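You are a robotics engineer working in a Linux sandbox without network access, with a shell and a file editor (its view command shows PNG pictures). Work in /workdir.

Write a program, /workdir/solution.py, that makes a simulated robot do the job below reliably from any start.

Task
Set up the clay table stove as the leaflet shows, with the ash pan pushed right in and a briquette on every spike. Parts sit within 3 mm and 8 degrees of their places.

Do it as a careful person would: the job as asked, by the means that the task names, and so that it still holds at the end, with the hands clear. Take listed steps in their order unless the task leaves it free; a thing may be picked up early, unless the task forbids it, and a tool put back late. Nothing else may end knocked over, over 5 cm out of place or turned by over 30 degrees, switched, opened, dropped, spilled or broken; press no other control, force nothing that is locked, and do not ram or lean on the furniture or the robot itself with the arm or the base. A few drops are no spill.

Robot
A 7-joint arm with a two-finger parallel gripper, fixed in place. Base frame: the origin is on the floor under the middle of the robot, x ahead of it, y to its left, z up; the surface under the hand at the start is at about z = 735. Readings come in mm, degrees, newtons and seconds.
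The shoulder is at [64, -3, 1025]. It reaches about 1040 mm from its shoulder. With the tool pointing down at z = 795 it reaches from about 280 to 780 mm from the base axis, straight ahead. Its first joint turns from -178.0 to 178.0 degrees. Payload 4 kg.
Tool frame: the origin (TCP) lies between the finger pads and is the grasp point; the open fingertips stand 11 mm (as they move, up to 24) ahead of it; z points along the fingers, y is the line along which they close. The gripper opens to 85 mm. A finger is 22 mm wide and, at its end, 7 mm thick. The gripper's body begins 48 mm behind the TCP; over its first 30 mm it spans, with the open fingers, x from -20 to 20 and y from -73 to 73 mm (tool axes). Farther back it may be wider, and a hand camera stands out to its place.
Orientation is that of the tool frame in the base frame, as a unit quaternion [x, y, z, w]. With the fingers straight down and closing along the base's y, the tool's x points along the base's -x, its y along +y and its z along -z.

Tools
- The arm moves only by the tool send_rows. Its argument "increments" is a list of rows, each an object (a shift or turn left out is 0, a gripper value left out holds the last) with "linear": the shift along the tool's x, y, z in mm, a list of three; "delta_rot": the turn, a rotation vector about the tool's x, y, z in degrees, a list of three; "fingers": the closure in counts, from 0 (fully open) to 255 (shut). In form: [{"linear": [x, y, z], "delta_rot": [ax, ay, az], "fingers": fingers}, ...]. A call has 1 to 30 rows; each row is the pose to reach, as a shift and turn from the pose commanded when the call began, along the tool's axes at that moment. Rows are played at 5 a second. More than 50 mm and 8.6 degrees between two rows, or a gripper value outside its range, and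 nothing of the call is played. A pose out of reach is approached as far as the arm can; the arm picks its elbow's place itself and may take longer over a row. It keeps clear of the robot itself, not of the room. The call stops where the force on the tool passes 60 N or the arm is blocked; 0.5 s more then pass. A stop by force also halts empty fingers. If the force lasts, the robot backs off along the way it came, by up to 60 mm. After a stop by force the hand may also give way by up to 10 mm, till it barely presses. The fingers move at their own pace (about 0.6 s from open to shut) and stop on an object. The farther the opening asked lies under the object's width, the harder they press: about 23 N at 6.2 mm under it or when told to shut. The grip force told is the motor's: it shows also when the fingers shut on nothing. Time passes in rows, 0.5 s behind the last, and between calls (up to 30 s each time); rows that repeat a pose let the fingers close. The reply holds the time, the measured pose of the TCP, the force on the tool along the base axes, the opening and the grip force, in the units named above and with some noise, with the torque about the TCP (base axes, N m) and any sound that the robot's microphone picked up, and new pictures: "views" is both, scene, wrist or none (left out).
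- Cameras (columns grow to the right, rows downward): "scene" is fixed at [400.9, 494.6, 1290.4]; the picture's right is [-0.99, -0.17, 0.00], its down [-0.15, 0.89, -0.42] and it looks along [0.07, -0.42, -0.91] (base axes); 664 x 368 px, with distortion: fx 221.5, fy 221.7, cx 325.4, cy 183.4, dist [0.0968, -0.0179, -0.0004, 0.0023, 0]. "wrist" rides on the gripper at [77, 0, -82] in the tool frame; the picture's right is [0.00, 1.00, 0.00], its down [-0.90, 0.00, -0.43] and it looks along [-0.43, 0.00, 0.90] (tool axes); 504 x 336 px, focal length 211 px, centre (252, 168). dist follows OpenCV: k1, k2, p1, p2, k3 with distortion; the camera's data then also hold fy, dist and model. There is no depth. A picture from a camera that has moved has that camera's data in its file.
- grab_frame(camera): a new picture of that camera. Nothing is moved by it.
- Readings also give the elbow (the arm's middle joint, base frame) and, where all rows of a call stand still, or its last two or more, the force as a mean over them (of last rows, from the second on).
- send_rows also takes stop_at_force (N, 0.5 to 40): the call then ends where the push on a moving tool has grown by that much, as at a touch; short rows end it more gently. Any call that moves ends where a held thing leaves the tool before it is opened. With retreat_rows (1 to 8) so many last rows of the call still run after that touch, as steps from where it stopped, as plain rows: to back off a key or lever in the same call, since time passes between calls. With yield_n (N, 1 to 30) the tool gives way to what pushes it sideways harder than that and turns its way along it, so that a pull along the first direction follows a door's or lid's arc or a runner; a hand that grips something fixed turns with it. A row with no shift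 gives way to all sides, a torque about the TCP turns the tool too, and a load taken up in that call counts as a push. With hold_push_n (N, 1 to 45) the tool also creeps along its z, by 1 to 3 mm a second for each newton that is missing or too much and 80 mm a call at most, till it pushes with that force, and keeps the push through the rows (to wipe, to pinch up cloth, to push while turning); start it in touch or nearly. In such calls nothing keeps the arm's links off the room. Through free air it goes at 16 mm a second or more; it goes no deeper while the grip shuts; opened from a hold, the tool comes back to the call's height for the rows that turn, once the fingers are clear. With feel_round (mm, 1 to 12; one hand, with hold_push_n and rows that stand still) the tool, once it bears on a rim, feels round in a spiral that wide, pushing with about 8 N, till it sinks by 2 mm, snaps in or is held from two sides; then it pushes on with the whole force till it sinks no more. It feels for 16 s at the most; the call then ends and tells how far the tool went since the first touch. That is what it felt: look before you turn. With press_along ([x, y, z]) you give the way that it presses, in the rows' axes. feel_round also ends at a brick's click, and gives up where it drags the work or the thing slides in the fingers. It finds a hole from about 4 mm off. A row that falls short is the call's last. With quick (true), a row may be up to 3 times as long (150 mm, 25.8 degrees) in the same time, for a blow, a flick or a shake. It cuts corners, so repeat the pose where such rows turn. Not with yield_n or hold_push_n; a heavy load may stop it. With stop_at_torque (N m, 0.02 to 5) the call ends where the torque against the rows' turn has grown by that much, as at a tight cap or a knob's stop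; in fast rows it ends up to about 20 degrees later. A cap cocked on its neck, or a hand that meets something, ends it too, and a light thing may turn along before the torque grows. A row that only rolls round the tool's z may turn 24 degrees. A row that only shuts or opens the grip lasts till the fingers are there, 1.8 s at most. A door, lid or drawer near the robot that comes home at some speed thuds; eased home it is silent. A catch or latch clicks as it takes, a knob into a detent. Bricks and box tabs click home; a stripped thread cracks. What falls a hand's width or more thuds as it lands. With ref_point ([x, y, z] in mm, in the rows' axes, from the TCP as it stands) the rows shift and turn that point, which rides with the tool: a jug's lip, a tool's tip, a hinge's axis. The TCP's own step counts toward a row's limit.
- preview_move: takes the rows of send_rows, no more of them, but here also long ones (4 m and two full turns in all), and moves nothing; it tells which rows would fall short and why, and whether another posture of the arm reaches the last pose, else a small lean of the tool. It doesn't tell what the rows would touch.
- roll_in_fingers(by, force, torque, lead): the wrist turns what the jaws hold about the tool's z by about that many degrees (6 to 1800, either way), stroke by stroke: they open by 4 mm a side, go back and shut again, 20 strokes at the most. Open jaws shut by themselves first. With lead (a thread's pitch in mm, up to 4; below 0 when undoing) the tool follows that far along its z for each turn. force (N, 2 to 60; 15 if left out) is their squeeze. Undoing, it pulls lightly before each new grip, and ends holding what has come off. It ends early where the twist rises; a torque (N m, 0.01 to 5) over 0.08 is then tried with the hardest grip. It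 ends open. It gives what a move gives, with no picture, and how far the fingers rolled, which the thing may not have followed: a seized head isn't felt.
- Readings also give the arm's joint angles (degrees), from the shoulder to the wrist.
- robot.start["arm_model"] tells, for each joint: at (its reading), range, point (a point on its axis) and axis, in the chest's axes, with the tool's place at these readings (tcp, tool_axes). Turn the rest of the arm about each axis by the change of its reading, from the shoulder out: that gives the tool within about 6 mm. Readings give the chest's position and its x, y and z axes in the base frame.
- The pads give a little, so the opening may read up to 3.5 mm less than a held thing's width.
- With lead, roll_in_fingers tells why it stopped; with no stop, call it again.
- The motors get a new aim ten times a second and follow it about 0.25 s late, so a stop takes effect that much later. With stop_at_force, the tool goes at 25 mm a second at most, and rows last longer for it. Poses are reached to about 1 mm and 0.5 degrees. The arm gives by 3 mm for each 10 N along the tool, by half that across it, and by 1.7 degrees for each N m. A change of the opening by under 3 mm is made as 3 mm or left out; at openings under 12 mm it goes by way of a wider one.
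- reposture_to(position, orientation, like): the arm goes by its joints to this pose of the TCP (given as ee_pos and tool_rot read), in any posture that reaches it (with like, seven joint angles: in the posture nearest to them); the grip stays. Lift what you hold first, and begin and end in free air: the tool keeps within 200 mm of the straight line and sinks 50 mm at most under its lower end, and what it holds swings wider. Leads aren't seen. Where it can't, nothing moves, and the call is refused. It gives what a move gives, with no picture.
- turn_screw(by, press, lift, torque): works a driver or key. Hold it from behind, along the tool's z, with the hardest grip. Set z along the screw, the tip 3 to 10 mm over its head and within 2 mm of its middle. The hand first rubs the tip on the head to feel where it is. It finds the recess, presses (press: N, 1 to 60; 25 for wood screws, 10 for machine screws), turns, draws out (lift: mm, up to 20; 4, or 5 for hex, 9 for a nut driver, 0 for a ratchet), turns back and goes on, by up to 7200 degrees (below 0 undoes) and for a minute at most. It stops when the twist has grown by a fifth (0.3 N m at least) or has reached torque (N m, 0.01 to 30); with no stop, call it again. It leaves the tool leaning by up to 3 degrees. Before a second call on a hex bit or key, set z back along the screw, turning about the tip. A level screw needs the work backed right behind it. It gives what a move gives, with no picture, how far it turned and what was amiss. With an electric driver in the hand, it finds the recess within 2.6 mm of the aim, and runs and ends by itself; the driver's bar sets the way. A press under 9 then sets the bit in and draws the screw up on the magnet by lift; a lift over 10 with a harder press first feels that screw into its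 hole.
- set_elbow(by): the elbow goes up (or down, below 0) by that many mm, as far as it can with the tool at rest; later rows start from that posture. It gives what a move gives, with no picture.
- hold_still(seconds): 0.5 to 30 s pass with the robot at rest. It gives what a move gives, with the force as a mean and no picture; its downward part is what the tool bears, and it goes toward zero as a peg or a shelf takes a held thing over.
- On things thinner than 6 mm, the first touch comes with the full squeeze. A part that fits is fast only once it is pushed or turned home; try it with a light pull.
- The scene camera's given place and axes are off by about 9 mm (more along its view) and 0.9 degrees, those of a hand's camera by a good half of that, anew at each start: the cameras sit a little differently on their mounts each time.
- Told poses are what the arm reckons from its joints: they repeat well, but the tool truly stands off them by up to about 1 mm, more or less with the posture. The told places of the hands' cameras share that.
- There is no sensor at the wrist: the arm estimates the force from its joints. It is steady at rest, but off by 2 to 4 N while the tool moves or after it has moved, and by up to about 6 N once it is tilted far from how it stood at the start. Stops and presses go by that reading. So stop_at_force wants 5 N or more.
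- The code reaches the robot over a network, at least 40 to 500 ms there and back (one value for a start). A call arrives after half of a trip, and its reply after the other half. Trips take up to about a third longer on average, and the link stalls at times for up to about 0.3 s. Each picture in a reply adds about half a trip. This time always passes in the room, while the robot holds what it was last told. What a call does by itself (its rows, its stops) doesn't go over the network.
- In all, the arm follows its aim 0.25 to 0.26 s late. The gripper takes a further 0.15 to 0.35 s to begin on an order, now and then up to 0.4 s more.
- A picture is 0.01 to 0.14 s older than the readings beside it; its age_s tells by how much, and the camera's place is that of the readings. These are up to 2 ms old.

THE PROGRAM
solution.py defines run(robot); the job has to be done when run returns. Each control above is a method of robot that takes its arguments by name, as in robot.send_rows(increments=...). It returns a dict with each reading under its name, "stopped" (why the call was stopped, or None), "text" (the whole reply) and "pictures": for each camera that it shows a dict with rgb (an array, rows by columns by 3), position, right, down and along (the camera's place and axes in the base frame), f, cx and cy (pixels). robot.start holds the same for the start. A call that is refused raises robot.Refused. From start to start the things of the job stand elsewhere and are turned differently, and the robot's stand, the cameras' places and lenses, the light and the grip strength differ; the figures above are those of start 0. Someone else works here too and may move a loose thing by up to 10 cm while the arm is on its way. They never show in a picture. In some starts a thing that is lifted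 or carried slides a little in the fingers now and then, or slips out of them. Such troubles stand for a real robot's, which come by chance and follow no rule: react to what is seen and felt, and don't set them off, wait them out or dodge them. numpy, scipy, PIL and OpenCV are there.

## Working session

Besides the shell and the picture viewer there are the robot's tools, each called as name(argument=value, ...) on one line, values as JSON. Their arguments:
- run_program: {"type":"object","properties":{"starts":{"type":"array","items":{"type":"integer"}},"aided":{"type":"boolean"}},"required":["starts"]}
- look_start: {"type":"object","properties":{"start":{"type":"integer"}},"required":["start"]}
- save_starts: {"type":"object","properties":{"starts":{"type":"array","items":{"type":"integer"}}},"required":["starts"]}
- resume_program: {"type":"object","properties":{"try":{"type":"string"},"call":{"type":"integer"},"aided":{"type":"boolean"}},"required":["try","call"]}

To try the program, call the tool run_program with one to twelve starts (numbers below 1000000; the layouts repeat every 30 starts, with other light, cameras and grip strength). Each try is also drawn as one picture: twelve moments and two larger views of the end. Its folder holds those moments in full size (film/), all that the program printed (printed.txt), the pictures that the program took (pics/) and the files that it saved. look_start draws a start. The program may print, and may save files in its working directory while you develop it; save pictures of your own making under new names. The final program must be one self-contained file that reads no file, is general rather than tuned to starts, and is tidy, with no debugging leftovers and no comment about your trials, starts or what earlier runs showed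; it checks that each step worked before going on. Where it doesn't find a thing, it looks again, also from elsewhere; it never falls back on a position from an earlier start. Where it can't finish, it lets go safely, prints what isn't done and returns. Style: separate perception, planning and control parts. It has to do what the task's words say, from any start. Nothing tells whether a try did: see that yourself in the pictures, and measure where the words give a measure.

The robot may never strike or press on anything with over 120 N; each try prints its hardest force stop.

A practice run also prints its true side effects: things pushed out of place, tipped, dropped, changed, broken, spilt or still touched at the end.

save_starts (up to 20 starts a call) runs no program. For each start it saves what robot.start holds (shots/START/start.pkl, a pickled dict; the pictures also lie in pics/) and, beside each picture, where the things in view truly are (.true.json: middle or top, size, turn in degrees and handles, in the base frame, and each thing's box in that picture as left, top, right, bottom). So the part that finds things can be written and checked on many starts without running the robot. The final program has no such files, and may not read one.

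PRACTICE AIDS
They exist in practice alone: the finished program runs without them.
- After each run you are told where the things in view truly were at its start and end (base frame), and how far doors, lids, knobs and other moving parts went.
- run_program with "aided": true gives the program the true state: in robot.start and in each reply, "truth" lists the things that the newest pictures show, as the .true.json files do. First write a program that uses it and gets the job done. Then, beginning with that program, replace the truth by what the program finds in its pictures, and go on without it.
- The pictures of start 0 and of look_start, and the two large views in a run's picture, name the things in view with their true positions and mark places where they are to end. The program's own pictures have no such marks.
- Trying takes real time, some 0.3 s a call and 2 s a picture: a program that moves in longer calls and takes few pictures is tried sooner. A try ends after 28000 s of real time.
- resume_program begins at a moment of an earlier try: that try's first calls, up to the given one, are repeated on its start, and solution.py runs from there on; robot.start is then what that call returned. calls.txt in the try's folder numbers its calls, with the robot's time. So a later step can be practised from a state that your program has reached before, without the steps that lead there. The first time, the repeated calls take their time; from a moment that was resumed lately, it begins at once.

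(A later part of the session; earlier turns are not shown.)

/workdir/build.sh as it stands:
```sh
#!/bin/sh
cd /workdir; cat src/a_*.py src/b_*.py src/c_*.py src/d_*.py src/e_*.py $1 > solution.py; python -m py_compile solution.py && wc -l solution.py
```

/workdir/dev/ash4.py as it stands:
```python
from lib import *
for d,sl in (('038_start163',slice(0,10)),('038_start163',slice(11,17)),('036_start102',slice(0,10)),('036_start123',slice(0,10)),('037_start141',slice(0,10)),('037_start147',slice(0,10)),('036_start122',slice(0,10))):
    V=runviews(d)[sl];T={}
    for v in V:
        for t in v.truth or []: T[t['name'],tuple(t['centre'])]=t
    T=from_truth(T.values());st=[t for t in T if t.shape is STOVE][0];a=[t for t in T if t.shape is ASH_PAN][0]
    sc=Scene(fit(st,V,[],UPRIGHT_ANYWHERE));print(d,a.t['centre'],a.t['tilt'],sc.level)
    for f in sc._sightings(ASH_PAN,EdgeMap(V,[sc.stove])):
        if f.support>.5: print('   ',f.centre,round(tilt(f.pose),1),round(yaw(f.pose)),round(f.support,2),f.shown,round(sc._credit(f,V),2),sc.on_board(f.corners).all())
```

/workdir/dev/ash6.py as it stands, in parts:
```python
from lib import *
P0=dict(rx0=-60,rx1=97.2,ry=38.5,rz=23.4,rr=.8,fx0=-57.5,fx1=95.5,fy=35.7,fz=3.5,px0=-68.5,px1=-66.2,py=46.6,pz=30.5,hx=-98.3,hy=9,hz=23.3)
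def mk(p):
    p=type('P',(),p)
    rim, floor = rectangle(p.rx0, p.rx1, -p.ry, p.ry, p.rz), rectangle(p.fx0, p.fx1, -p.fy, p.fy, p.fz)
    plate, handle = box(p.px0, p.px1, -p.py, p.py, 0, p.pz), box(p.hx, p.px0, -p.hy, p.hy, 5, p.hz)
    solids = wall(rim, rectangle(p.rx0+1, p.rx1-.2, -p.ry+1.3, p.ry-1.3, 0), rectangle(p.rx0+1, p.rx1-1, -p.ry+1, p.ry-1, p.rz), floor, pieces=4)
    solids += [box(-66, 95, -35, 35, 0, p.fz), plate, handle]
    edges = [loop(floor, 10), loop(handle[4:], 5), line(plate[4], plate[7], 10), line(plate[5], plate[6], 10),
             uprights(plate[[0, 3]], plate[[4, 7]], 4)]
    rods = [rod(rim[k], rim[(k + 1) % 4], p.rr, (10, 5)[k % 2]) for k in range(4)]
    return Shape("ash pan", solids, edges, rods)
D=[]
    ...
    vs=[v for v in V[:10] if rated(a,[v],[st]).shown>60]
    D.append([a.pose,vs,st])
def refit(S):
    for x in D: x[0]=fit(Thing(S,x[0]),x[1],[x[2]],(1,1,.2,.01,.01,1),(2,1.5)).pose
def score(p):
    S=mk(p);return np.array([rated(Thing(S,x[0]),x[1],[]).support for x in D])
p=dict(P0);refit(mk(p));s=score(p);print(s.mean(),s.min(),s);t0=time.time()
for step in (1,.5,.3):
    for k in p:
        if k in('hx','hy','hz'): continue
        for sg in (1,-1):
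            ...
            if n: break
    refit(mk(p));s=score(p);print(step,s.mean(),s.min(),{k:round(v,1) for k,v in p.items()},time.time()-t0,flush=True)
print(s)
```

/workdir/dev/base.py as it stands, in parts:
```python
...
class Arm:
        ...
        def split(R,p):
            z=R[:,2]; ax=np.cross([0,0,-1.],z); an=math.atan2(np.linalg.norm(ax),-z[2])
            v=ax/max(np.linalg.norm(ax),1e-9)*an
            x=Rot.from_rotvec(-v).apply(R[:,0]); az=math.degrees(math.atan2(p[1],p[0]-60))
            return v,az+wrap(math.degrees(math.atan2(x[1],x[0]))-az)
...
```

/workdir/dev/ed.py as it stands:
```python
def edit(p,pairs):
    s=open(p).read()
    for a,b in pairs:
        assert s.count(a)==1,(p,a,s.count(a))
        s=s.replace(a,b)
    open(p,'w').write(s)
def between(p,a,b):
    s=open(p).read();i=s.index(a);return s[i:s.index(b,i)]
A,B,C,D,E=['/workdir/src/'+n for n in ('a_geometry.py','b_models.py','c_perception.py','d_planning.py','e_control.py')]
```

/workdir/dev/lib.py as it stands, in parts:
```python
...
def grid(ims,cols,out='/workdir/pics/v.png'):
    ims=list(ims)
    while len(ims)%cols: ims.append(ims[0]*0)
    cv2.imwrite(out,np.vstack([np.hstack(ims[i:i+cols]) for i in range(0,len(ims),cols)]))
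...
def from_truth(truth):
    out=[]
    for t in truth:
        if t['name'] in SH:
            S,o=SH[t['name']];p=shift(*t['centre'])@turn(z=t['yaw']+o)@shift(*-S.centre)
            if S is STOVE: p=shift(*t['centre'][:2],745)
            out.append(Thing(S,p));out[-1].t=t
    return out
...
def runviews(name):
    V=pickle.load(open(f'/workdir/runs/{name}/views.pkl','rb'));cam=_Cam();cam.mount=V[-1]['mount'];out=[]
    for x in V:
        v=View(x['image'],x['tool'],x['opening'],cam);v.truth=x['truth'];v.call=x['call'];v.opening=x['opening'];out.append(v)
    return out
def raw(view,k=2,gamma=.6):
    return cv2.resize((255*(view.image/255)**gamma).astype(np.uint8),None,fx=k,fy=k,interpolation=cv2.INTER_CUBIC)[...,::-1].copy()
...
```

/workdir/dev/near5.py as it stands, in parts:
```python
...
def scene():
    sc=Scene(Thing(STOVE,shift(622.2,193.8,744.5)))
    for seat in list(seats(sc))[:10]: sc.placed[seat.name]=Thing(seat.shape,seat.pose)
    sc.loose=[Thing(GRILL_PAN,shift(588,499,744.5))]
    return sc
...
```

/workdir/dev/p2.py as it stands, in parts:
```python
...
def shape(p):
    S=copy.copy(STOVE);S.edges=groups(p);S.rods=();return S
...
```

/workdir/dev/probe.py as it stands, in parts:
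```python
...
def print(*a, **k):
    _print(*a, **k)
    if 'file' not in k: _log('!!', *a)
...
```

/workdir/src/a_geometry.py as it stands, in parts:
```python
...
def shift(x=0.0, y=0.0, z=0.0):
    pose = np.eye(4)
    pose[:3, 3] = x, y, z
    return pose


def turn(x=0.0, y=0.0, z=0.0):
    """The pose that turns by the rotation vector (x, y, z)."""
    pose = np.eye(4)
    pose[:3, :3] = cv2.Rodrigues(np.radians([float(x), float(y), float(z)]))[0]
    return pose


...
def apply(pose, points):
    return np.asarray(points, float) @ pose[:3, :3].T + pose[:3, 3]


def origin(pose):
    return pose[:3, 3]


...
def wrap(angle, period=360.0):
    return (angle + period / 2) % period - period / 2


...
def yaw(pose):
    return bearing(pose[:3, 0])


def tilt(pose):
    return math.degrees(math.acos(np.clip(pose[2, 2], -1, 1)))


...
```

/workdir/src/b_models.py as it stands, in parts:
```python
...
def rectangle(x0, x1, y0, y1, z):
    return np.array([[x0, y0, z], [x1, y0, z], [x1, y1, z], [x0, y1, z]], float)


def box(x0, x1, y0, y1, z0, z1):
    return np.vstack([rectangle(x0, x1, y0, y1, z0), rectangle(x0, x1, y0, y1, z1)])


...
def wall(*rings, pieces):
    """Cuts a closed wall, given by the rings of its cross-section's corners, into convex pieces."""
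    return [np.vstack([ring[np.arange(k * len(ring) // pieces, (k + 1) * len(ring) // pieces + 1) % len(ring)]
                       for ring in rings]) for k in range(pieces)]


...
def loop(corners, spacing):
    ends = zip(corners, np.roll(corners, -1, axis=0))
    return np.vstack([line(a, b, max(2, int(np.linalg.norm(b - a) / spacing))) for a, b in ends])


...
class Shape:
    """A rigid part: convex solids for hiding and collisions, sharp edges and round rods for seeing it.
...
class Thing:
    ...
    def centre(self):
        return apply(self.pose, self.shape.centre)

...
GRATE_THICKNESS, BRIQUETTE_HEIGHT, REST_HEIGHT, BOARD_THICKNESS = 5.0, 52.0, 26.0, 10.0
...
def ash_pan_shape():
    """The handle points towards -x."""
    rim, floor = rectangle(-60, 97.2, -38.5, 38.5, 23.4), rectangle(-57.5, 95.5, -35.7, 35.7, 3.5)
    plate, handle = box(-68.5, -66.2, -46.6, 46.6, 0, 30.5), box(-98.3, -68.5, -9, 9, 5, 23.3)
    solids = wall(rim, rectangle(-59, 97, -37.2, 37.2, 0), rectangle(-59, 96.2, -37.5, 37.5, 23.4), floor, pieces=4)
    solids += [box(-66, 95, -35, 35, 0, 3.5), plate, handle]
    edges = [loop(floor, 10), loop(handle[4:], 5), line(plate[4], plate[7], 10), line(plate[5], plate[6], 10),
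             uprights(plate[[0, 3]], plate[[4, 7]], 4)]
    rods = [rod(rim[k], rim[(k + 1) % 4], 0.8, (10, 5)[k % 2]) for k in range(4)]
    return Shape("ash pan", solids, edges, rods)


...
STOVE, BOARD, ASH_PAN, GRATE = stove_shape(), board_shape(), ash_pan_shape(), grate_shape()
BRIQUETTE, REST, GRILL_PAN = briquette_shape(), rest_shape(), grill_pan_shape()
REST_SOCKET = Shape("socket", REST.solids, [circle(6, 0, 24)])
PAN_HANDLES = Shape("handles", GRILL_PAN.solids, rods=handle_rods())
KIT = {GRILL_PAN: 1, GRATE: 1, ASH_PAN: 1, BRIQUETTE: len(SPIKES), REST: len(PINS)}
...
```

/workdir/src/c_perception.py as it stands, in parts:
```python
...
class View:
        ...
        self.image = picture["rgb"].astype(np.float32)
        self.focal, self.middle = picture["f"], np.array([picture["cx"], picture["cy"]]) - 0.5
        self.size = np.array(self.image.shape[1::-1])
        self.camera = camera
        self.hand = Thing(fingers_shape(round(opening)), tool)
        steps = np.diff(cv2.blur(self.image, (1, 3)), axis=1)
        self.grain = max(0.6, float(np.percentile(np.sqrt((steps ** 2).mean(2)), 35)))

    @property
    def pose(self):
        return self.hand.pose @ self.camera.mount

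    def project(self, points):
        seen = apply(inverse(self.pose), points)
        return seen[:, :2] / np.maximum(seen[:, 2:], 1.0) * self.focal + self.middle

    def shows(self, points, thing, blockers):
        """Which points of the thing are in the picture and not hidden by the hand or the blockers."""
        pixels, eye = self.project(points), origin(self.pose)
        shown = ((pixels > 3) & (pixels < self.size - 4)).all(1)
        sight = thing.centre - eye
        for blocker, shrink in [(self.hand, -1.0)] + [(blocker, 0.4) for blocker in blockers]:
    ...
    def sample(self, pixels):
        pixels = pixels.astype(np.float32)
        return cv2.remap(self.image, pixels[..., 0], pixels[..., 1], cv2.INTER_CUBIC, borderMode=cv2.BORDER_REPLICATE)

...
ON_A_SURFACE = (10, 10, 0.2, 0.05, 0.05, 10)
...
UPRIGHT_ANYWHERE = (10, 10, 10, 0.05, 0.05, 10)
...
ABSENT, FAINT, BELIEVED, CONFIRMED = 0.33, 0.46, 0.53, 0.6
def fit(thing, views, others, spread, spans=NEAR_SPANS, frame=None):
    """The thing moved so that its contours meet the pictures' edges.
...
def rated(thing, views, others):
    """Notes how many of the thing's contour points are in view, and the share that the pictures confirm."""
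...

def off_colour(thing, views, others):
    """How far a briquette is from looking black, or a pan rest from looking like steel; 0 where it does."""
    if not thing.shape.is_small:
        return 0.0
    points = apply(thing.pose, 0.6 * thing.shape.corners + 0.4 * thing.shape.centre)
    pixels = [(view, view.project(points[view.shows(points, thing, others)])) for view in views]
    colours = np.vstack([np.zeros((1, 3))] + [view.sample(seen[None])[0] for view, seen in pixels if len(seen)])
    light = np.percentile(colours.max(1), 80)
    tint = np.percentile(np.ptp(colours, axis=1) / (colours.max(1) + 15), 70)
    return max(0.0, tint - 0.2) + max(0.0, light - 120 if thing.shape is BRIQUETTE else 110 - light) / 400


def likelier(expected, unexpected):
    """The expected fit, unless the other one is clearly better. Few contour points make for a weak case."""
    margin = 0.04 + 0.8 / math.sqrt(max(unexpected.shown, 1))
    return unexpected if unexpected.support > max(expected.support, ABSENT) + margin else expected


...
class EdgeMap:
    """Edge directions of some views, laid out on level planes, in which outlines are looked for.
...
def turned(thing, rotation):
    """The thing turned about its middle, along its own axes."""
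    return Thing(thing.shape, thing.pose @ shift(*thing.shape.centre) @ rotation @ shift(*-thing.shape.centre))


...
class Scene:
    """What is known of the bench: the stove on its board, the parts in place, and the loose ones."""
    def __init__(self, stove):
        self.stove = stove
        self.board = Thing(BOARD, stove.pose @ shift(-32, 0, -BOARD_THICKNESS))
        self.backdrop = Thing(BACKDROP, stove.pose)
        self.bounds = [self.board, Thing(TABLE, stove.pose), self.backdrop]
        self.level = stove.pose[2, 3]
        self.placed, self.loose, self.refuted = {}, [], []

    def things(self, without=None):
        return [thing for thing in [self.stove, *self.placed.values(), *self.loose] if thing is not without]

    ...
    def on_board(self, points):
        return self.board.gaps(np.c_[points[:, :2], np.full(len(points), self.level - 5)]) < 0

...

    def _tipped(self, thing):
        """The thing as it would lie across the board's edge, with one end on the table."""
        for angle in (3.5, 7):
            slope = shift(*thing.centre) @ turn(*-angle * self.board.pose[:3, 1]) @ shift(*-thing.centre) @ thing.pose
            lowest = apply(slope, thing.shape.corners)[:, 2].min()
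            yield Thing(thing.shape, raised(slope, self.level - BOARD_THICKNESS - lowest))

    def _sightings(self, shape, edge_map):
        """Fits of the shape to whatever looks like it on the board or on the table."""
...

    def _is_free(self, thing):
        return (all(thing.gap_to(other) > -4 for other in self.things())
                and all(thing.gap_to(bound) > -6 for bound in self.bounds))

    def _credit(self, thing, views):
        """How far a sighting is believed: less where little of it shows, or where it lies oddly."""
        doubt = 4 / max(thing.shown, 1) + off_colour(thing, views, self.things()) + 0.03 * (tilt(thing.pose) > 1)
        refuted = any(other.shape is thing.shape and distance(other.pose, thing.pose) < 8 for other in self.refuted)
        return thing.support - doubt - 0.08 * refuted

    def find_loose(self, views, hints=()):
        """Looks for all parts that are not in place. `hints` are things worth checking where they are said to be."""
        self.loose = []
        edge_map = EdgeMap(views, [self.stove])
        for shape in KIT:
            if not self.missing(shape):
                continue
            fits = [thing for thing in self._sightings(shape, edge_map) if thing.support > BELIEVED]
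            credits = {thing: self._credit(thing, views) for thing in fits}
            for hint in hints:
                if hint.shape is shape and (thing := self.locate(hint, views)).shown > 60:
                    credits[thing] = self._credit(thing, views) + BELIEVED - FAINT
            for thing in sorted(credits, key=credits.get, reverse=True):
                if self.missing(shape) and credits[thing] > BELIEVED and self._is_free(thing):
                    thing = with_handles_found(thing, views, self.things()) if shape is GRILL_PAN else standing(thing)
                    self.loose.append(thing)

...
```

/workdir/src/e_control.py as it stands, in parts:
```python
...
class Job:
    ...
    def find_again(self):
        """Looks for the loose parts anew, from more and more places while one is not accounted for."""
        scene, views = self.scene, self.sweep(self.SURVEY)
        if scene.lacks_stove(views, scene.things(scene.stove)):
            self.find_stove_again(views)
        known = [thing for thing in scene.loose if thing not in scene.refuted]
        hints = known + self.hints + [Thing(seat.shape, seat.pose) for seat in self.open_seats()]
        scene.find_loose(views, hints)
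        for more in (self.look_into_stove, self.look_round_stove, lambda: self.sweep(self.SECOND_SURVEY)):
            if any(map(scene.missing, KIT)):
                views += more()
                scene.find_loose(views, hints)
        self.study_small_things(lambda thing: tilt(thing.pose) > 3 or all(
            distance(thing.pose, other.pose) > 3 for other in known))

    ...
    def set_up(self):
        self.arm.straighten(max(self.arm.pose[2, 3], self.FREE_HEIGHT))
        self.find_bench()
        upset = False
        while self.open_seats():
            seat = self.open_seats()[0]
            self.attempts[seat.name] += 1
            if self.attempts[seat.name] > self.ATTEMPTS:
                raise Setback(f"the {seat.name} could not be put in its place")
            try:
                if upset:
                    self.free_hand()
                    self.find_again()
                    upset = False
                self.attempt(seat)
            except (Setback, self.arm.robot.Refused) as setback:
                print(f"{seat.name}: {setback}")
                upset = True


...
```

```bash
cd /workdir && python - <<'EOF'
s=open('/workdir/dev/ash6.py').read()
s=s.replace("P0=dict(rx0=-60,rx1=97.2,ry=38.5,rz=23.4,rr=.8,fx0=-57.5,fx1=95.5,fy=35.7,fz=3.5,px0=-68.5,","P0=dict(rx0=-59,rx1=96.3,ry=38.5,rz=23.4,rr=1.1,fx0=-58,fx1=95,fy=35.7,fz=6,px0=-69.5,")
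s=s.replace("D.append([a.pose,vs,st])","""D.append([a.pose,vs,st,(1,1,.2,.01,.01,1),0])
    VV=runviews(d.split('/')[-1]);log=open(d+'/log.txt').read();import re
    for i in re.findall(r'in hand v(\\d+) ash',log)[-2:]:
        v=VV[int(i)];t=[t for t in from_truth(v.truth) if t.shape is ASH_PAN]
        if t:
            t=t[0];t.pose=turned(t,turn(y=t.t['tilt'])).pose;D.append([fit(t,[v],[st],(1,1,.5,1,1,1)).pose,[v],st,(.5,.5,.3,.5,.5,.5),1])
    i=int(re.findall(r'seated v(\\d+) ash',log)[0]);t=[t for v in VV[i-2:i+1] for t in from_truth(v.truth) if t.shape is ASH_PAN][0]
    D.append([t.pose,VV[i-2:i+1],st,(1,1,.2,.01,.01,1),2])
    i=int(re.findall(r'follow v(\\d+) True ash',log)[0]);t=[t for t in from_truth(VV[i].truth) if t.shape is ASH_PAN][0]
    if t.t['tilt']==0: D.append([t.pose,VV[i:i+1],st,(1,1,.2,.01,.01,1),3])""")
s=s.replace("(1,1,.2,.01,.01,1),(2,1.5)).pose","x[3],(2,1.5)).pose").replace("x[1],[]).support","x[1],[x[2]]).support")
s=s.replace("p=dict(P0);","""K=np.array([x[4] for x in D])
def rep(s): return [(round(s[K==k].mean(),3),round(s[K==k].min(),2)) for k in range(4)]
OLD=dict(P0,rx0=-60,rx1=97.2,rr=.8,fx0=-57.5,fx1=95.5,fz=3.5,px0=-68.5);refit(mk(OLD));print('old',np.array(rep(score(OLD))).tolist())
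p=dict(P0);""").replace("print(s.mean(),s.min(),s);","print(np.array(rep(s)).tolist());").replace("print(step,s.mean(),s.min(),","print(step,np.array(rep(s)).tolist(),").replace("(1,.5,.3)","(1,.5,.3,.5,.3,.2)").replace("if k in('hx','hy','hz'): continue","").replace("print(s)\n","")
open('/workdir/dev/ash7.py','w').write(s)
EOF
timeout 570 dev/py ash7.py
```

```text
old [[0.725, 0.5], [0.741, 0.6], [0.665, 0.54], [0.726, 0.41]]
[[0.788, 0.63], [0.533, 0.38], [0.69, 0.64], [0.685, 0.62]]
1 [[0.77, 0.61], [0.638, 0.49], [0.741, 0.62], [0.718, 0.63]] {'rx0': -58, 'rx1': 96.3, 'ry': 38.5, 'rz': 23.4, 'rr': 1.1, 'fx0': -58, 'fx1': 94, 'fy': 35.7, 'fz': 4, 'px0': -69.5, 'px1': -66.2, 'py': 46.6, 'pz': 30.5, 'hx': -98.3, 'hy': 9, 'hz': 23.3} 6.563628673553467
0.5 [[0.767, 0.59], [0.667, 0.52], [0.742, 0.62], [0.737, 0.66]] {'rx0': -58, 'rx1': 96.3, 'ry': 38.5, 'rz': 23.4, 'rr': 1.1, 'fx0': -58, 'fx1': 94, 'fy': 35.7, 'fz': 4, 'px0': -69.0, 'px1': -66.2, 'py': 46.6, 'pz': 30.5, 'hx': -98.3, 'hy': 9, 'hz': 23.3} 12.59083342552185
0.3 [[0.763, 0.59], [0.693, 0.53], [0.729, 0.6], [0.758, 0.69]] {'rx0': -58, 'rx1': 96.3, 'ry': 38.5, 'rz': 23.4, 'rr': 1.0, 'fx0': -58, 'fx1': 94, 'fy': 35.7, 'fz': 4, 'px0': -69.0, 'px1': -66.2, 'py': 46.6, 'pz': 30.5, 'hx': -98.3, 'hy': 9, 'hz': 23.3} 18.854612350463867
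0.5 [[0.762, 0.59], [0.698, 0.58], [0.729, 0.6], [0.759, 0.69]] {'rx0': -58, 'rx1': 96.3, 'ry': 38.5, 'rz': 23.4, 'rr': 1.0, 'fx0': -58, 'fx1': 94, 'fy': 35.7, 'fz': 4, 'px0': -69.0, 'px1': -66.2, 'py': 46.6, 'pz': 30.5, 'hx': -98.3, 'hy': 9, 'hz': 23.3} 24.87201738357544
0.3 [[0.762, 0.59], [0.702, 0.59], [0.73, 0.6], [0.76, 0.69]] {'rx0': -58, 'rx1': 96.3, 'ry': 38.5, 'rz': 23.4, 'rr': 1.0, 'fx0': -58, 'fx1': 94, 'fy': 35.7, 'fz': 4, 'px0': -69.0, 'px1': -66.2, 'py': 46.6, 'pz': 30.5, 'hx': -98.3, 'hy': 9, 'hz': 23.3} 30.80506205558777
0.2 [[0.755, 0.58], [0.738, 0.58], [0.72, 0.59], [0.784, 0.7]] {'rx0': -58.2, 'rx1': 96.3, 'ry': 38.5, 'rz': 23.4, 'rr': 0.9, 'fx0': -58, 'fx1': 94.2, 'fy': 35.7, 'fz': 4, 'px0': -68.8, 'px1': -66.2, 'py': 46.6, 'pz': 30.5, 'hx': -98.3, 'hy': 9, 'hz': 23.3} 36.95667028427124
```

```bash
cd /workdir && cat > dev/e10.py <<'EOF'
from ed import *
edit(B,[(between(B,'    rim, floor = rectangle(-60, 97.2','    edges = [loop(floor'),'''    rim, floor = rectangle(-58.2, 96.3, -38.5, 38.5, 23.4), rectangle(-58, 94.2, -35.7, 35.7, 4)
    plate, handle = box(-68.8, -66.2, -46.6, 46.6, 0, 30.5), box(-98.3, -68.8, -9, 9, 5, 23.3)
    foot, lip = rectangle(-57.2, 96.1, -37.2, 37.2, 0), rectangle(-57.2, 95.3, -37.5, 37.5, 23.4)
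    solids = wall(rim, foot, lip, floor, pieces=4) + [box(-66, 95, -35, 35, 0, 4), plate, handle]
'''),("rim[(k + 1) % 4], 0.8,","rim[(k + 1) % 4], 0.9,")])
edit(C,[(between(C,'def off_colour','def likelier'),'''def colour(points, thing, views, others):
    """How light and how tinted the thing looks at these points of its own frame."""
    points = apply(thing.pose, points)
    pixels = [(view, view.project(points[view.shows(points, thing, others)])) for view in views]
    colours = np.vstack([np.zeros((1, 3))] + [view.sample(seen[None])[0] for view, seen in pixels if len(seen)])
    return np.percentile(colours.max(1), 80), np.percentile(np.ptp(colours, axis=1) / (colours.max(1) + 15), 70)


def off_colour(thing, views, others):
    """How far a briquette is from looking black, a pan rest like steel, or the ash pan's handle like wood."""
    if thing.shape is ASH_PAN:
        _, tint = colour(rectangle(-92, -78, -4, 4, 23), thing, views, others)
        return max(0.0, 0.25 - tint)
    if thing.shape.is_small:
        light, tint = colour(0.6 * thing.shape.corners + 0.4 * thing.shape.centre, thing, views, others)
        return max(0.0, tint - 0.2) + max(0.0, light - 120 if thing.shape is BRIQUETTE else 110 - light) / 400
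    return 0.0


'''),
('''        doubt = 4 / max(thing.shown, 1) + off_colour(thing, views, self.things()) + 0.03 * (tilt(thing.pose) > 1)
''','''        oddness = 0.03 if thing.shape.is_small or not self.on_board(thing.corners).all() else 0.08
        doubt = 4 / max(thing.shown, 1) + off_colour(thing, views, self.things()) + oddness * (tilt(thing.pose) > 1)
''')])
EOF
dev/py e10.py; sed -i 's/,sc.on_board(f.corners).all())/,round(colour(rectangle(-92,-78,-4,4,23),f,V,[])[1],2))/; s/f.support>.5:/f.support>.55:/' dev/ash4.py; dev/py ash4.py; cat > dev/ash8.py <<'EOF'
from lib import *
o=[]
for d in sorted(glob.glob('/workdir/runs/03[4678]*')):
    try: V=runviews(d.split('/')[-1])[:10]
    except Exception: continue
    a=[t for v in V for t in from_truth(v.truth or []) if t.shape is ASH_PAN]
    if a: o.append([colour(rectangle(-92,-78,-4,4,23),t,V,[])[1] for t in (a[0],turned(a[0],turn(z=180)@shift(-30)))])
print(np.array(o).T)
EOF
dev/py ash8.py
```

```text
038_start163 [490.0, 11.0, 760.0] 0 744.496634445463
    [490.4    9.8  756.84] 5.7 90 0.6 523 0.52 0.27
    [490.4    9.43 756.76] 5.7 90 0.61 523 0.52 0.27
038_start163 [488.0, 6.0, 760.0] 0 744.7083565598325
    [488.05   5.25 759.94] 0.0 89 0.56 420 0.55 0.29
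    [488.09   5.44 759.92] 0.0 89 0.55 420 0.54 0.29
    [488.5    4.89 759.26] 6.6 88 0.64 412 0.55 0.3
    [488.26   6.2  756.36] 7.1 88 0.62 413 0.53 0.28
    [529.48 725.58 758.46] 9.6 -90 0.59 144 0.53 0.54
    [529.09 725.26 760.45] 10.8 -90 0.55 144 0.49 0.53
036_start102 [540.0, 11.0, 760.0] 0 744.4037385697382
    [539.87  10.13 759.83] 0.0 90 0.67 605 0.66 0.34
    [540.3   10.1  759.74] 2.8 90 0.66 602 0.57 0.33
    [540.38  10.07 759.63] 3.1 89 0.66 600 0.57 0.33
    [540.43  12.17 758.06] 4.1 89 0.61 600 0.53 0.3
036_start123 [590.0, 11.0, 760.0] 0 745.7841989644984
    [589.91  10.56 761.32] 0.0 90 0.61 539 0.6 0.29
    [589.66  10.82 761.54] 0.4 89 0.6 539 0.6 0.3
    [589.68  10.84 761.2 ] 0.3 89 0.59 539 0.58 0.3
037_start141 [540.0, 61.0, 760.0] 0 744.8060851509197
    [539.    58.79 760.05] 0.0 90 0.71 515 0.69 0.25
    [538.85  60.17 759.16] 1.6 90 0.7 527 0.59 0.23
    [539.1   90.61 759.98] 0.0 -90 0.56 615 0.38 0.36
    [539.08  90.57 759.92] 0.0 -90 0.56 615 0.38 0.36
    [538.95  60.13 759.02] 1.5 90 0.7 527 0.59 0.23
037_start147 [540.0, 61.0, 760.0] 0 746.0453487892039
    [539.93  59.67 761.44] 0.0 90 0.72 584 0.68 0.22
    [540.04  59.84 761.85] 0.6 90 0.72 582 0.69 0.22
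    [539.95  93.6  761.3 ] 0.0 -90 0.56 700 0.41 0.34
    [539.95  93.37 761.28] 0.0 -90 0.55 700 0.41 0.34
    [540.22  60.19 761.54] 1.1 90 0.7 583 0.59 0.22
036_start122 [485.0, 70.0, 757.0] 4 744.9004230856056
    [486.92  70.49 759.89] 0.0 -178 0.6 633 0.59 0.31
    [486.71  70.53 759.59] 0.1 -178 0.6 637 0.59 0.31
    [486.9   70.16 757.83] 3.7 -178 0.75 679 0.71 0.31
    [486.89  70.06 757.71] 3.7 -178 0.75 679 0.71 0.31
    [486.79  70.11 758.1 ] 4.0 -178 0.76 679 0.72 0.31
    [460.12  69.21 759.92] 0.0 2 0.55 501 0.54 0.42
    [460.16  69.43 759.7 ] 0.0 2 0.56 501 0.55 0.42
    [458.31  69.5  755.25] 7.3 2 0.66 487 0.62 0.42
    [458.49  68.62 755.01] 6.2 3 0.68 493 0.64 0.41
    [458.16  68.79 754.97] 7.1 3 0.67 490 0.63 0.41
    [486.5   69.54 750.49] 0.0 -178 0.55 667 0.54 0.35
    [486.53  70.5  750.74] 0.1 -177 0.56 673 0.56 0.39
    [486.89  70.16 757.84] 3.7 -178 0.75 679 0.71 0.31
    [486.89  70.12 757.78] 3.7 -178 0.75 680 0.71 0.31
    [486.7   70.41 758.91] 4.7 -178 0.74 670 0.7 0.3
    [458.61  69.43 755.34] 6.3 2 0.67 491 0.63 0.43
    [458.89  68.64 754.94] 4.9 2 0.68 496 0.64 0.42
    [457.8   68.75 755.12] 8.4 2 0.66 471 0.62 0.41
[[0.33 0.3  0.22 0.32 0.31 0.29 0.31 0.31 0.25 0.25 0.2  0.22 0.29 0.3  0.36 0.21 0.31 0.27 0.32 0.06 0.27 0.3 ]
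 [0.36 0.38 0.17 0.04 0.42 0.07 0.41 0.4  0.4  0.32 0.13 0.36 0.04 0.07 0.36 0.35 0.4  0.08 0.39 0.32 0.26 0.12]]
```

```bash
cd /workdir && cat > dev/ash9.py <<'EOF'
from lib import *
V=runviews('038_start163')[:10];T={}
for v in V:
    for t in v.truth or []: T[t['name'],tuple(t['centre'])]=t
T=from_truth(T.values());st=[t for t in T if t.shape is STOVE][0];a=[t for t in T if t.shape is ASH_PAN][0]
sc=Scene(fit(st,V,[],UPRIGHT_ANYWHERE));print(origin(sc.stove.pose),[v.grain for v in V],V[0].camera.mount[:3,3])
for f in sc._sightings(ASH_PAN,EdgeMap(V,[sc.stove])):
    if f.support>.45: print('   ',f.centre,round(tilt(f.pose),1),round(yaw(f.pose)),round(f.support,2),f.shown,round(sc._credit(f,V),2))
for dx in (-2,-1,0,1,2):
    for dz in (-1.5,0,1.5):
        f=fit(Thing(ASH_PAN,shift(dx,0,dz)@a.pose),V,[sc.stove],ON_A_SURFACE);print(dx,dz,f.centre,round(f.support,2),end=' | ')
    print()
for v in V:
    f=fit(a,[v],[sc.stove],ON_A_SURFACE);print(f.centre,round(f.support,2),f.shown,round(rated(a,[v],[sc.stove]).support,2))
EOF
dev/py ash9.py
```

```text
[622.16 193.78 744.5 ] [1.1221712827682495, 1.1385483741760254, 1.1221667528152466, 1.2322803735733032, 1.3743735551834106, 1.3608276844024658, 1.1221697330474854, 1.1385445594787598, 1.0363776683807373, 1.2322818040847778] [ 73.15  -3.12 -86.12]
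    [491.03  10.62 759.84] 0.0 90 0.52 525 0.51
    [491.07  10.64 759.92] 0.0 90 0.52 525 0.51
    [490.4    9.8  756.84] 5.7 90 0.6 523 0.52
    [490.52  44.39 754.47] 8.4 -90 0.51 584 0.26
    [490.4    9.43 756.76] 5.7 90 0.61 523 0.52
    [490.67  44.4  753.62] 9.5 -90 0.51 583 0.26
    [488.38   9.49 757.87] 5.2 87 0.47 527 0.35
-2 -1.5 [490.55  10.53 758.79] 0.52 | -2 0 [491.07  10.6  760.05] 0.52 | -2 1.5 [491.37  10.37 761.46] 0.53 | 
-1 -1.5 [490.88  10.51 758.69] 0.49 | -1 0 [491.06  10.6  760.06] 0.52 | -1 1.5 [491.43  10.38 761.47] 0.53 | 
0 -1.5 [491.02  10.5  758.64] 0.5 | 0 0 [491.06  10.61 760.06] 0.52 | 0 1.5 [491.43  10.4  761.47] 0.53 | 
1 -1.5 [491.35  10.48 758.58] 0.53 | 1 0 [491.1   10.61 760.07] 0.52 | 1 1.5 [491.43  10.41 761.47] 0.53 | 
2 -1.5 [491.42  10.48 758.58] 0.54 | 2 0 [491.13  10.62 760.05] 0.52 | 2 1.5 [491.44  10.56 761.46] 0.53 | 
[492.35   9.88 760.01] 0.54 113 0.45
[490.96  10.95 760.02] 0.54 134 0.55
[493.05  10.23 760.05] 0.57 134 0.52
[488.79  11.91 760.01] 0.66 48 0.67
[490.  11. 760.] 0.0 0 0.0
[490.  11. 760.] 0.0 0 0.0
[490.    10.65 759.99] 0.71 39 0.72
[490.73  11.03 760.  ] 0.0 16 0.0
[490.  11. 760.] 0.0 0 0.0
[491.13   9.97 759.99] 0.62 40 0.46
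```

```bash
cd /workdir && cat > dev/e11.py <<'EOF'
from ed import *
edit(C,[(between(C,'        oddness = 0.03 if','        refuted = any'),'''        if thing.shape.is_small:
            doubt = 4 / max(thing.shown, 1) + 0.03 * (tilt(thing.pose) > 1)
        else:
            oddness = 0.12 if self.on_board(thing.corners).all() else 0.03
            doubt = 16 / max(thing.shown, 1) + oddness * (tilt(thing.pose) > 1) - (BELIEVED - FAINT)
'''),
('''        return thing.support - doubt - 0.08 * refuted
''','''        return thing.support - doubt - off_colour(thing, views, self.things()) - 0.08 * refuted
'''),
('''if thing.support > BELIEVED]
''','''if thing.support > FAINT]
'''),
("max(0.0, 0.25 - tint)","max(0.0, 0.18 - tint)"),
('''        """How far a sighting is believed: less where little of it shows, or where it lies oddly."""
''','''        """How far a sighting is believed: more for a large part, less where little of it shows or it lies oddly."""
''')])
EOF
dev/py e11.py; cat > dev/reg2.py <<'EOF'
# true and false credits of the large parts in all stored surveys
from lib import *
import re
exec(open('/workdir/src/d_planning.py').read())
for d in sorted(sum((glob.glob(f'/workdir/runs/{a}*') for a in sys.argv[1:]),[])):
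    V=runviews(d.split('/')[-1])[:10];T={}
    for v in V:
        for t in v.truth or []: T[t['name'],tuple(t['centre'])]=t
    T=from_truth(T.values());st=[t for t in T if t.shape is STOVE][0]
    sc=Scene(fit(st,V,[],UPRIGHT_ANYWHERE));em=EdgeMap(V,[sc.stove]);o=[]
    for S in (GRILL_PAN,GRATE,ASH_PAN):
        F=[(sc._credit(f,V),f) for f in sc._sightings(S,em) if f.support>FAINT and sc._is_free(f)]
        ok=lambda f:any(x.shape is S and np.linalg.norm(f.centre-x.t['centre'])<3 and abs(tilt(f.pose)-x.t['tilt'])<2 for x in T)
        g=max([c for c,f in F if ok(f)],default=0);b=max([(c,f) for c,f in F if not ok(f)],default=(0,None),key=lambda x:x[0])
        o.append(f'{S.name} {g:.2f} vs {b[0]:.2f}'+(f' {b[1].centre.round()} t{tilt(b[1].pose):.0f}' if b[0]>.53 else ''))
        if F: sc.loose.append(max(F,key=lambda x:x[0])[1])
    print(d[-8:],' | '.join(o),flush=True)
EOF
(timeout 570 dev/py reg2.py 036 038 > /tmp/r1.txt 2>&1 &) ; timeout 570 dev/py reg2.py 037; sleep 5; cat /tmp/r1.txt
```

```text
start124 grill pan 0.88 vs 0.00 | grate 0.80 vs 0.00 | ash pan 0.87 vs 0.60 [540.  43. 760.] t0
start125 grill pan 0.89 vs 0.00 | grate 0.83 vs 0.00 | ash pan 0.83 vs 0.51
start126 grill pan 0.88 vs 0.45 | grate 0.87 vs 0.00 | ash pan 0.86 vs 0.57 [540.  91. 760.] t0
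start127 grill pan 0.85 vs 0.56 [584. 586. 778.] t3 | grate 0.86 vs 0.00 | ash pan 0.84 vs 0.63 [490.  42. 760.] t0
start128 grill pan 0.87 vs 0.00 | grate 0.82 vs 0.00 | ash pan 0.83 vs 0.60 [539. 143. 759.] t0
start141 grill pan 0.77 vs 0.00 | grate 0.74 vs 0.00 | ash pan 0.75 vs 0.51
start142 grill pan 0.86 vs 0.56 [646. 658. 774.] t2 | grate 0.80 vs 0.00 | ash pan 0.80 vs 0.48
start145 grill pan 0.91 vs 0.00 | grate 0.80 vs 0.00 | ash pan 0.80 vs 0.50
start146 grill pan 0.75 vs 0.00 | grate 0.76 vs 0.00 | ash pan 0.73 vs 0.46
start147 grill pan 0.83 vs 0.00 | grate 0.73 vs 0.00 | ash pan 0.76 vs 0.53 [540.  94. 761.] t0
start148 grill pan 0.90 vs 0.41 | grate 0.84 vs 0.00 | ash pan 0.86 vs 0.51
start149 grill pan 0.87 vs 0.00 | grate 0.86 vs 0.00 | ash pan 0.79 vs 0.49
start102 grill pan 0.74 vs 0.00 | grate 0.70 vs 0.00 | ash pan 0.71 vs 0.58 [540.  10. 760.] t3
start104 grill pan 0.86 vs 0.53 | grate 0.87 vs 0.00 | ash pan 0.88 vs 0.56 [490.  43. 760.] t0
start110 grill pan 0.89 vs 0.00 | grate 0.80 vs 0.00 | ash pan 0.81 vs 0.60 [540. 190. 760.] t0
start121 grill pan 0.88 vs 0.42 | grate 0.83 vs 0.00 | ash pan 0.77 vs 0.46
start122 grill pan 0.82 vs 0.52 | grate 0.87 vs 0.00 | ash pan 0.78 vs 0.69 [458.  69. 755.] t6
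start123 grill pan 0.75 vs 0.00 | grate 0.73 vs 0.00 | ash pan 0.65 vs 0.00
start157 grill pan 0.84 vs 0.49 | grate 0.84 vs 0.00 | ash pan 0.83 vs 0.68 [490.  10. 758.] t3
start160 grill pan 0.85 vs 0.59 [614. 546. 777.] t3 | grate 0.84 vs 0.00 | ash pan 0.61 vs 0.64 [490.  43. 760.] t0
start163 grill pan 0.81 vs 0.00 | grate 0.81 vs 0.00 | ash pan 0.56 vs 0.53
start170 grill pan 0.86 vs 0.00 | grate 0.81 vs 0.00 | ash pan 0.80 vs 0.55 [540. 192. 760.] t0
```

```bash
cd /workdir && cat > dev/ash5.py <<'EOF'
from lib import *
ims=[]
for d in ('038_start160','037_start145','038_start157','037_start124','036_start104','037_start147'):
    V=runviews(d)[:10];T={}
    for v in V:
        for t in v.truth or []: T[t['name'],tuple(t['centre'])]=t
    T=from_truth(T.values());a=[t for t in T if t.shape is ASH_PAN][0]
    v=max(V,key=lambda v:rated(a,[v],[]).shown)
    u=(v.project(a.centre[None])[0]*2).astype(int)
    ims.append(cv2.copyMakeBorder(raw(v,2,1),300,300,300,300,0)[u[1]+300-160:u[1]+300+160,u[0]+300-100:u[0]+300+100])
    print(d,v.sample(v.project(apply(a.pose,[[-85,0,23],[110,0,23],[0,60,0]]))[None])[0].round().tolist())
grid(ims,6)
EOF
dev/py ash5.py
```

```text
038_start160 [[87.0, 90.0, 100.0], [168.0, 227.0, 255.0], [143.0, 157.0, 157.0]]
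037_start145 [[106.0, 80.0, 72.0], [115.0, 118.0, 116.0], [138.0, 124.0, 113.0]]
038_start157 [[107.0, 82.0, 73.0], [77.0, 77.0, 76.0], [144.0, 125.0, 106.0]]
037_start124 [[97.0, 75.0, 65.0], [60.0, 58.0, 56.0], [146.0, 130.0, 109.0]]
036_start104 [[71.0, 54.0, 51.0], [149.0, 155.0, 157.0], [125.0, 104.0, 87.0]]
037_start147 [[91.0, 77.0, 70.0], [56.0, 56.0, 56.0], [125.0, 116.0, 105.0]]
```

View /workdir/pics/v.png

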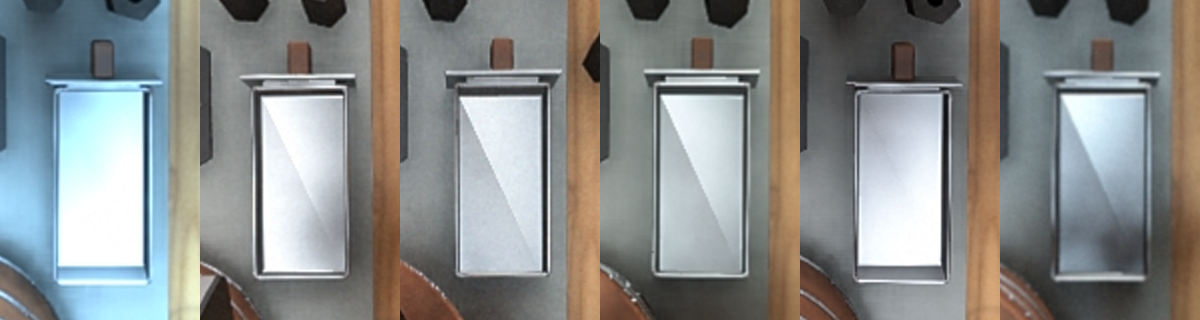

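```bash
cd /workdir && cat > dev/e12.py <<'EOF'
from ed import *
edit(B,[('''PAN_HANDLES = Shape(''','''ASH_PAN_HANDLE = Shape("handle", ASH_PAN.solids, ASH_PAN.edges[ASH_PAN.edges[:, 0] < -70][None])
PAN_HANDLES = Shape(''')])
edit(C,[(between(C,'def colour(','def likelier'),'''def colours(points, thing, views, others):
    """The colours in which the views show these points of the thing's own frame."""
    points = apply(thing.pose, points)
    pixels = [(view, view.project(points[view.shows(points, thing, others)])) for view in views]
    return np.vstack([np.ones((1, 3))] + [view.sample(seen[None])[0] for view, seen in pixels if len(seen)])


def off_colour(thing, views, others, grey):
    """How far a briquette is from looking black, or a pan rest from looking like steel; 0 where it does."""
    seen = colours(0.6 * thing.shape.corners + 0.4 * thing.shape.centre, thing, views, others)
    light = np.percentile(seen.max(1), 80)
    tint = min(np.percentile(np.ptp(shades, axis=1) / (shades.max(1) + 15), 70) for shades in (seen, seen / grey))
    return max(0.0, tint - 0.2) + max(0.0, light - 120 if thing.shape is BRIQUETTE else 110 - light) / 400


def lacks_handle(pan, views, others):
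    """How far the ash pan's handle, which tells its two ends apart, is from being seen; 0 where it is."""
    handle = fit(Thing(ASH_PAN_HANDLE, pan.pose), views, others, (0.7, 0.7, 0.7, 0.01, 0.01, 0.01), (2, 1.5))
    return max(0.0, FAINT - handle.support) / 2 if handle.shown >= 20 else 0.0


'''),
(between(C,'        if thing.shape.is_small:\n            doubt','        refuted = any'),'''        others, is_tilted = self.things(), tilt(thing.pose) > 1
        if thing.shape.is_small:
            doubt = 4 / max(thing.shown, 1) + 0.03 * is_tilted + off_colour(thing, views, others, self.grey)
        else:
            oddness = 0.12 if self.on_board(thing.corners).all() else 0.03
            doubt = 16 / max(thing.shown, 1) + oddness * is_tilted - (BELIEVED - FAINT)
            doubt += lacks_handle(thing, views, others) if thing.shape is ASH_PAN else 0.0
'''),
(''' - off_colour(thing, views, self.things()) - 0.08 * refuted''',''' - 0.08 * refuted'''),
('''        self.loose = []
        edge_map''','''        self.loose = []
        self._note_light(views)
        edge_map'''),
('''    def _is_free(self, thing):
''','''    def _note_light(self, views):
        """Takes the colour of the light from the grey board."""
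        points = [(x, y, BOARD_THICKNESS + 1) for x in range(-140, 141, 40) for y in range(-420, 421, 40)]
        seen = colours(points, self.board, views, self.things()) + 15
        self.grey = np.median(seen / seen.mean(1, keepdims=True), axis=0)

    def _is_free(self, thing):
'''),
('''        self.level = stove.pose[2, 3]
''','''        self.level, self.grey = stove.pose[2, 3], np.ones(3)
''')])
EOF
dev/py e12.py; cat > dev/reg2.py <<'EOF'
# true and false credits of the parts in all stored surveys
from lib import *
exec(open('/workdir/src/d_planning.py').read())
for d in sorted(sum((glob.glob(f'/workdir/runs/{a}*') for a in sys.argv[1:]),[])):
    V=runviews(d.split('/')[-1])[:10];T={}
    for v in V:
        for t in v.truth or []: T[t['name'],tuple(t['centre'])]=t
    T=from_truth(T.values());st=[t for t in T if t.shape is STOVE][0]
    sc=Scene(fit(st,V,[],UPRIGHT_ANYWHERE));em=EdgeMap(V,[sc.stove]);o=[];sc._note_light(V)
    for S in KIT:
        F=[(sc._credit(f,V),f) for f in sc._sightings(S,em) if f.support>FAINT and sc._is_free(f)]
        ok=lambda f,x:np.linalg.norm(f.centre-x.t['centre'])<3 and abs(wrap(tilt(f.pose)-x.t['tilt'],180))<2
        X=[x for x in T if x.shape is S]
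        G=[max([(c,f) for c,f in F if ok(f,x)],default=(0,None),key=lambda x:x[0]) for x in X]
        b=max([(c,f) for c,f in F if not any(ok(f,x) or S.is_small and np.linalg.norm(f.centre-x.t['centre'])<20 for x in X)],default=(0,None),key=lambda x:x[0])
        o.append(f'{S.name[:5]} {min(g[0] for g in G):.2f}/{b[0]:.2f}'+(f' {b[1].centre.round()} t{tilt(b[1].pose):.0f}' if b[0]>.53 and b[0]>min(g[0] for g in G)-.15 else ''))
        sc.loose+=[g[1] for g in G if g[1]]
    print(d[-8:],sc.grey,' | '.join(o),flush=True)
EOF
(timeout 570 dev/py reg2.py 036 038 > /tmp/r1.txt 2>&1 &) ; timeout 570 dev/py reg2.py 037; sleep 5; cat /tmp/r1.txt
```

```text
start124 [0.99 1.03 0.99] grill 0.88/0.00 | grate 0.80/0.00 | ash p 0.87/0.52 | briqu 0.72/0.32 | pan r 0.75/0.44
start125 [0.99 1.02 0.99] grill 0.89/0.00 | grate 0.83/0.00 | ash p 0.83/0.49 | briqu 0.73/0.46 | pan r 0.73/0.41
start126 [0.97 1.02 1.01] grill 0.88/0.45 | grate 0.87/0.00 | ash p 0.86/0.56 | briqu 0.75/0.36 | pan r 0.74/0.49
start127 [0.94 1.01 1.06] grill 0.85/0.56 | grate 0.86/0.00 | ash p 0.84/0.52 | briqu 0.76/0.51 | pan r 0.75/0.42
start128 [0.95 1.01 1.04] grill 0.87/0.00 | grate 0.82/0.00 | ash p 0.83/0.51 | briqu 0.75/0.14 | pan r 0.68/0.41
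start141 [0.96 1.01 1.03] grill 0.77/0.00 | grate 0.74/0.00 | ash p 0.75/0.47 | briqu 0.56/0.29 | pan r 0.67/0.46
start142 [1.01 1.   0.99] grill 0.86/0.56 | grate 0.80/0.00 | ash p 0.80/0.46 | briqu 0.69/0.49 | pan r 0.67/0.46
start145 [1.   1.01 0.99] grill 0.91/0.00 | grate 0.80/0.00 | ash p 0.80/0.47 | briqu 0.73/0.23 | pan r 0.69/0.39
start146 [0.97 1.01 1.02] grill 0.75/0.00 | grate 0.76/0.00 | ash p 0.73/0.39 | briqu 0.64/0.43 | pan r 0.70/0.47
start147 [0.96 1.02 1.03] grill 0.83/0.00 | grate 0.73/0.00 | ash p 0.76/0.45 | briqu 0.59/0.27 | pan r 0.68/0.49
start148 [0.99 1.02 0.99] grill 0.90/0.41 | grate 0.84/0.00 | ash p 0.86/0.49 | briqu 0.72/0.45 | pan r 0.73/0.54
start149 [0.97 1.01 1.02] grill 0.87/0.00 | grate 0.86/0.00 | ash p 0.79/0.46 | briqu 0.72/0.40 | pan r 0.71/0.45
start102 [1.01 1.   0.99] grill 0.74/0.00 | grate 0.70/0.00 | ash p 0.71/0.58 [540.  10. 760.] t3 | briqu 0.53/-0.01 | pan r 0.61/0.25
start104 [0.98 1.   1.01] grill 0.86/0.53 | grate 0.87/0.00 | ash p 0.88/0.53 | briqu 0.74/0.54 | pan r 0.75/0.37
start110 [0.93 1.02 1.05] grill 0.89/0.00 | grate 0.80/0.00 | ash p 0.81/0.46 | briqu 0.79/0.10 | pan r 0.75/0.48
start121 [1.   1.02 0.98] grill 0.88/0.42 | grate 0.83/0.00 | ash p 0.77/0.50 | briqu 0.74/0.32 | pan r 0.71/0.43
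start122 [0.97 1.01 1.02] grill 0.82/0.52 | grate 0.87/0.00 | ash p 0.78/0.64 [487.  70. 760.] t0 | briqu 0.79/0.29 | pan r 0.76/0.56
start123 [0.97 1.02 1.01] grill 0.75/0.00 | grate 0.73/0.00 | ash p 0.65/0.00 | briqu 0.57/0.27 | pan r 0.68/0.26
start157 [0.99 1.01 1.  ] grill 0.84/0.49 | grate 0.84/0.00 | ash p 0.83/0.68 | briqu 0.73/0.53 | pan r 0.68/0.40
start160 [0.79 1.03 1.18] grill 0.85/0.59 | grate 0.84/0.00 | ash p 0.74/0.62 [490.  11. 758.] t4 | briqu 0.74/0.42 | pan r 0.72/0.54
start163 [0.97 1.02 1.02] grill 0.81/0.00 | grate 0.81/0.00 | ash p 0.56/0.53 | briqu 0.67/0.42 | pan r 0.58/0.41
start170 [0.96 1.02 1.03] grill 0.86/0.00 | grate 0.81/0.00 | ash p 0.80/0.45 | briqu 0.74/0.06 | pan r 0.71/0.26
```

```bash
cd /workdir && cat > dev/e13.py <<'EOF'
from ed import *
edit(C,[('''    def find_loose(self, views, hints=()):
''','''    def find_loose(self, views, hints=(), least_credit=BELIEVED):
'''),
(''' + BELIEVED - FAINT
''',''' + least_credit - FAINT
'''),
('''credits[thing] > BELIEVED and''','''credits[thing] > least_credit and'''),
('''    def _tipped(self, thing):
''','''    @property
    def is_complete(self):
        return not any(map(self.missing, KIT))

    def _tipped(self, thing):
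''')])
edit(E,[('''            if any(map(scene.missing, KIT)):
                views += more()
                scene.find_loose(views, hints)
''','''            if not scene.is_complete:
                views += more()
                scene.find_loose(views, hints)
        if not scene.is_complete:
            scene.find_loose(views, hints, least_credit=FAINT)
'''),
('''        upset = False
        while''','''        upset = not self.scene.is_complete
        while''')])
EOF
dev/py e13.py; sed -i 's/lambda r, s, \*a: _log(.found/lambda r, s, *a, **k: _log('"'"'found/' dev/probe.py; grep -n "found (v" dev/probe.py | cut -c1-120; ./build.sh dev/probe.py;  awk 'length > 120 {print FILENAME": "FNR": "length}' src/*.py
```

```text
40:_wrap(Scene, 'find_loose', lambda r, s, *a, **k: _log('found (v%d)' % (len(_VIEWS) - 1), _d(s.stove), *['\n      ' + 
1911 solution.py
```

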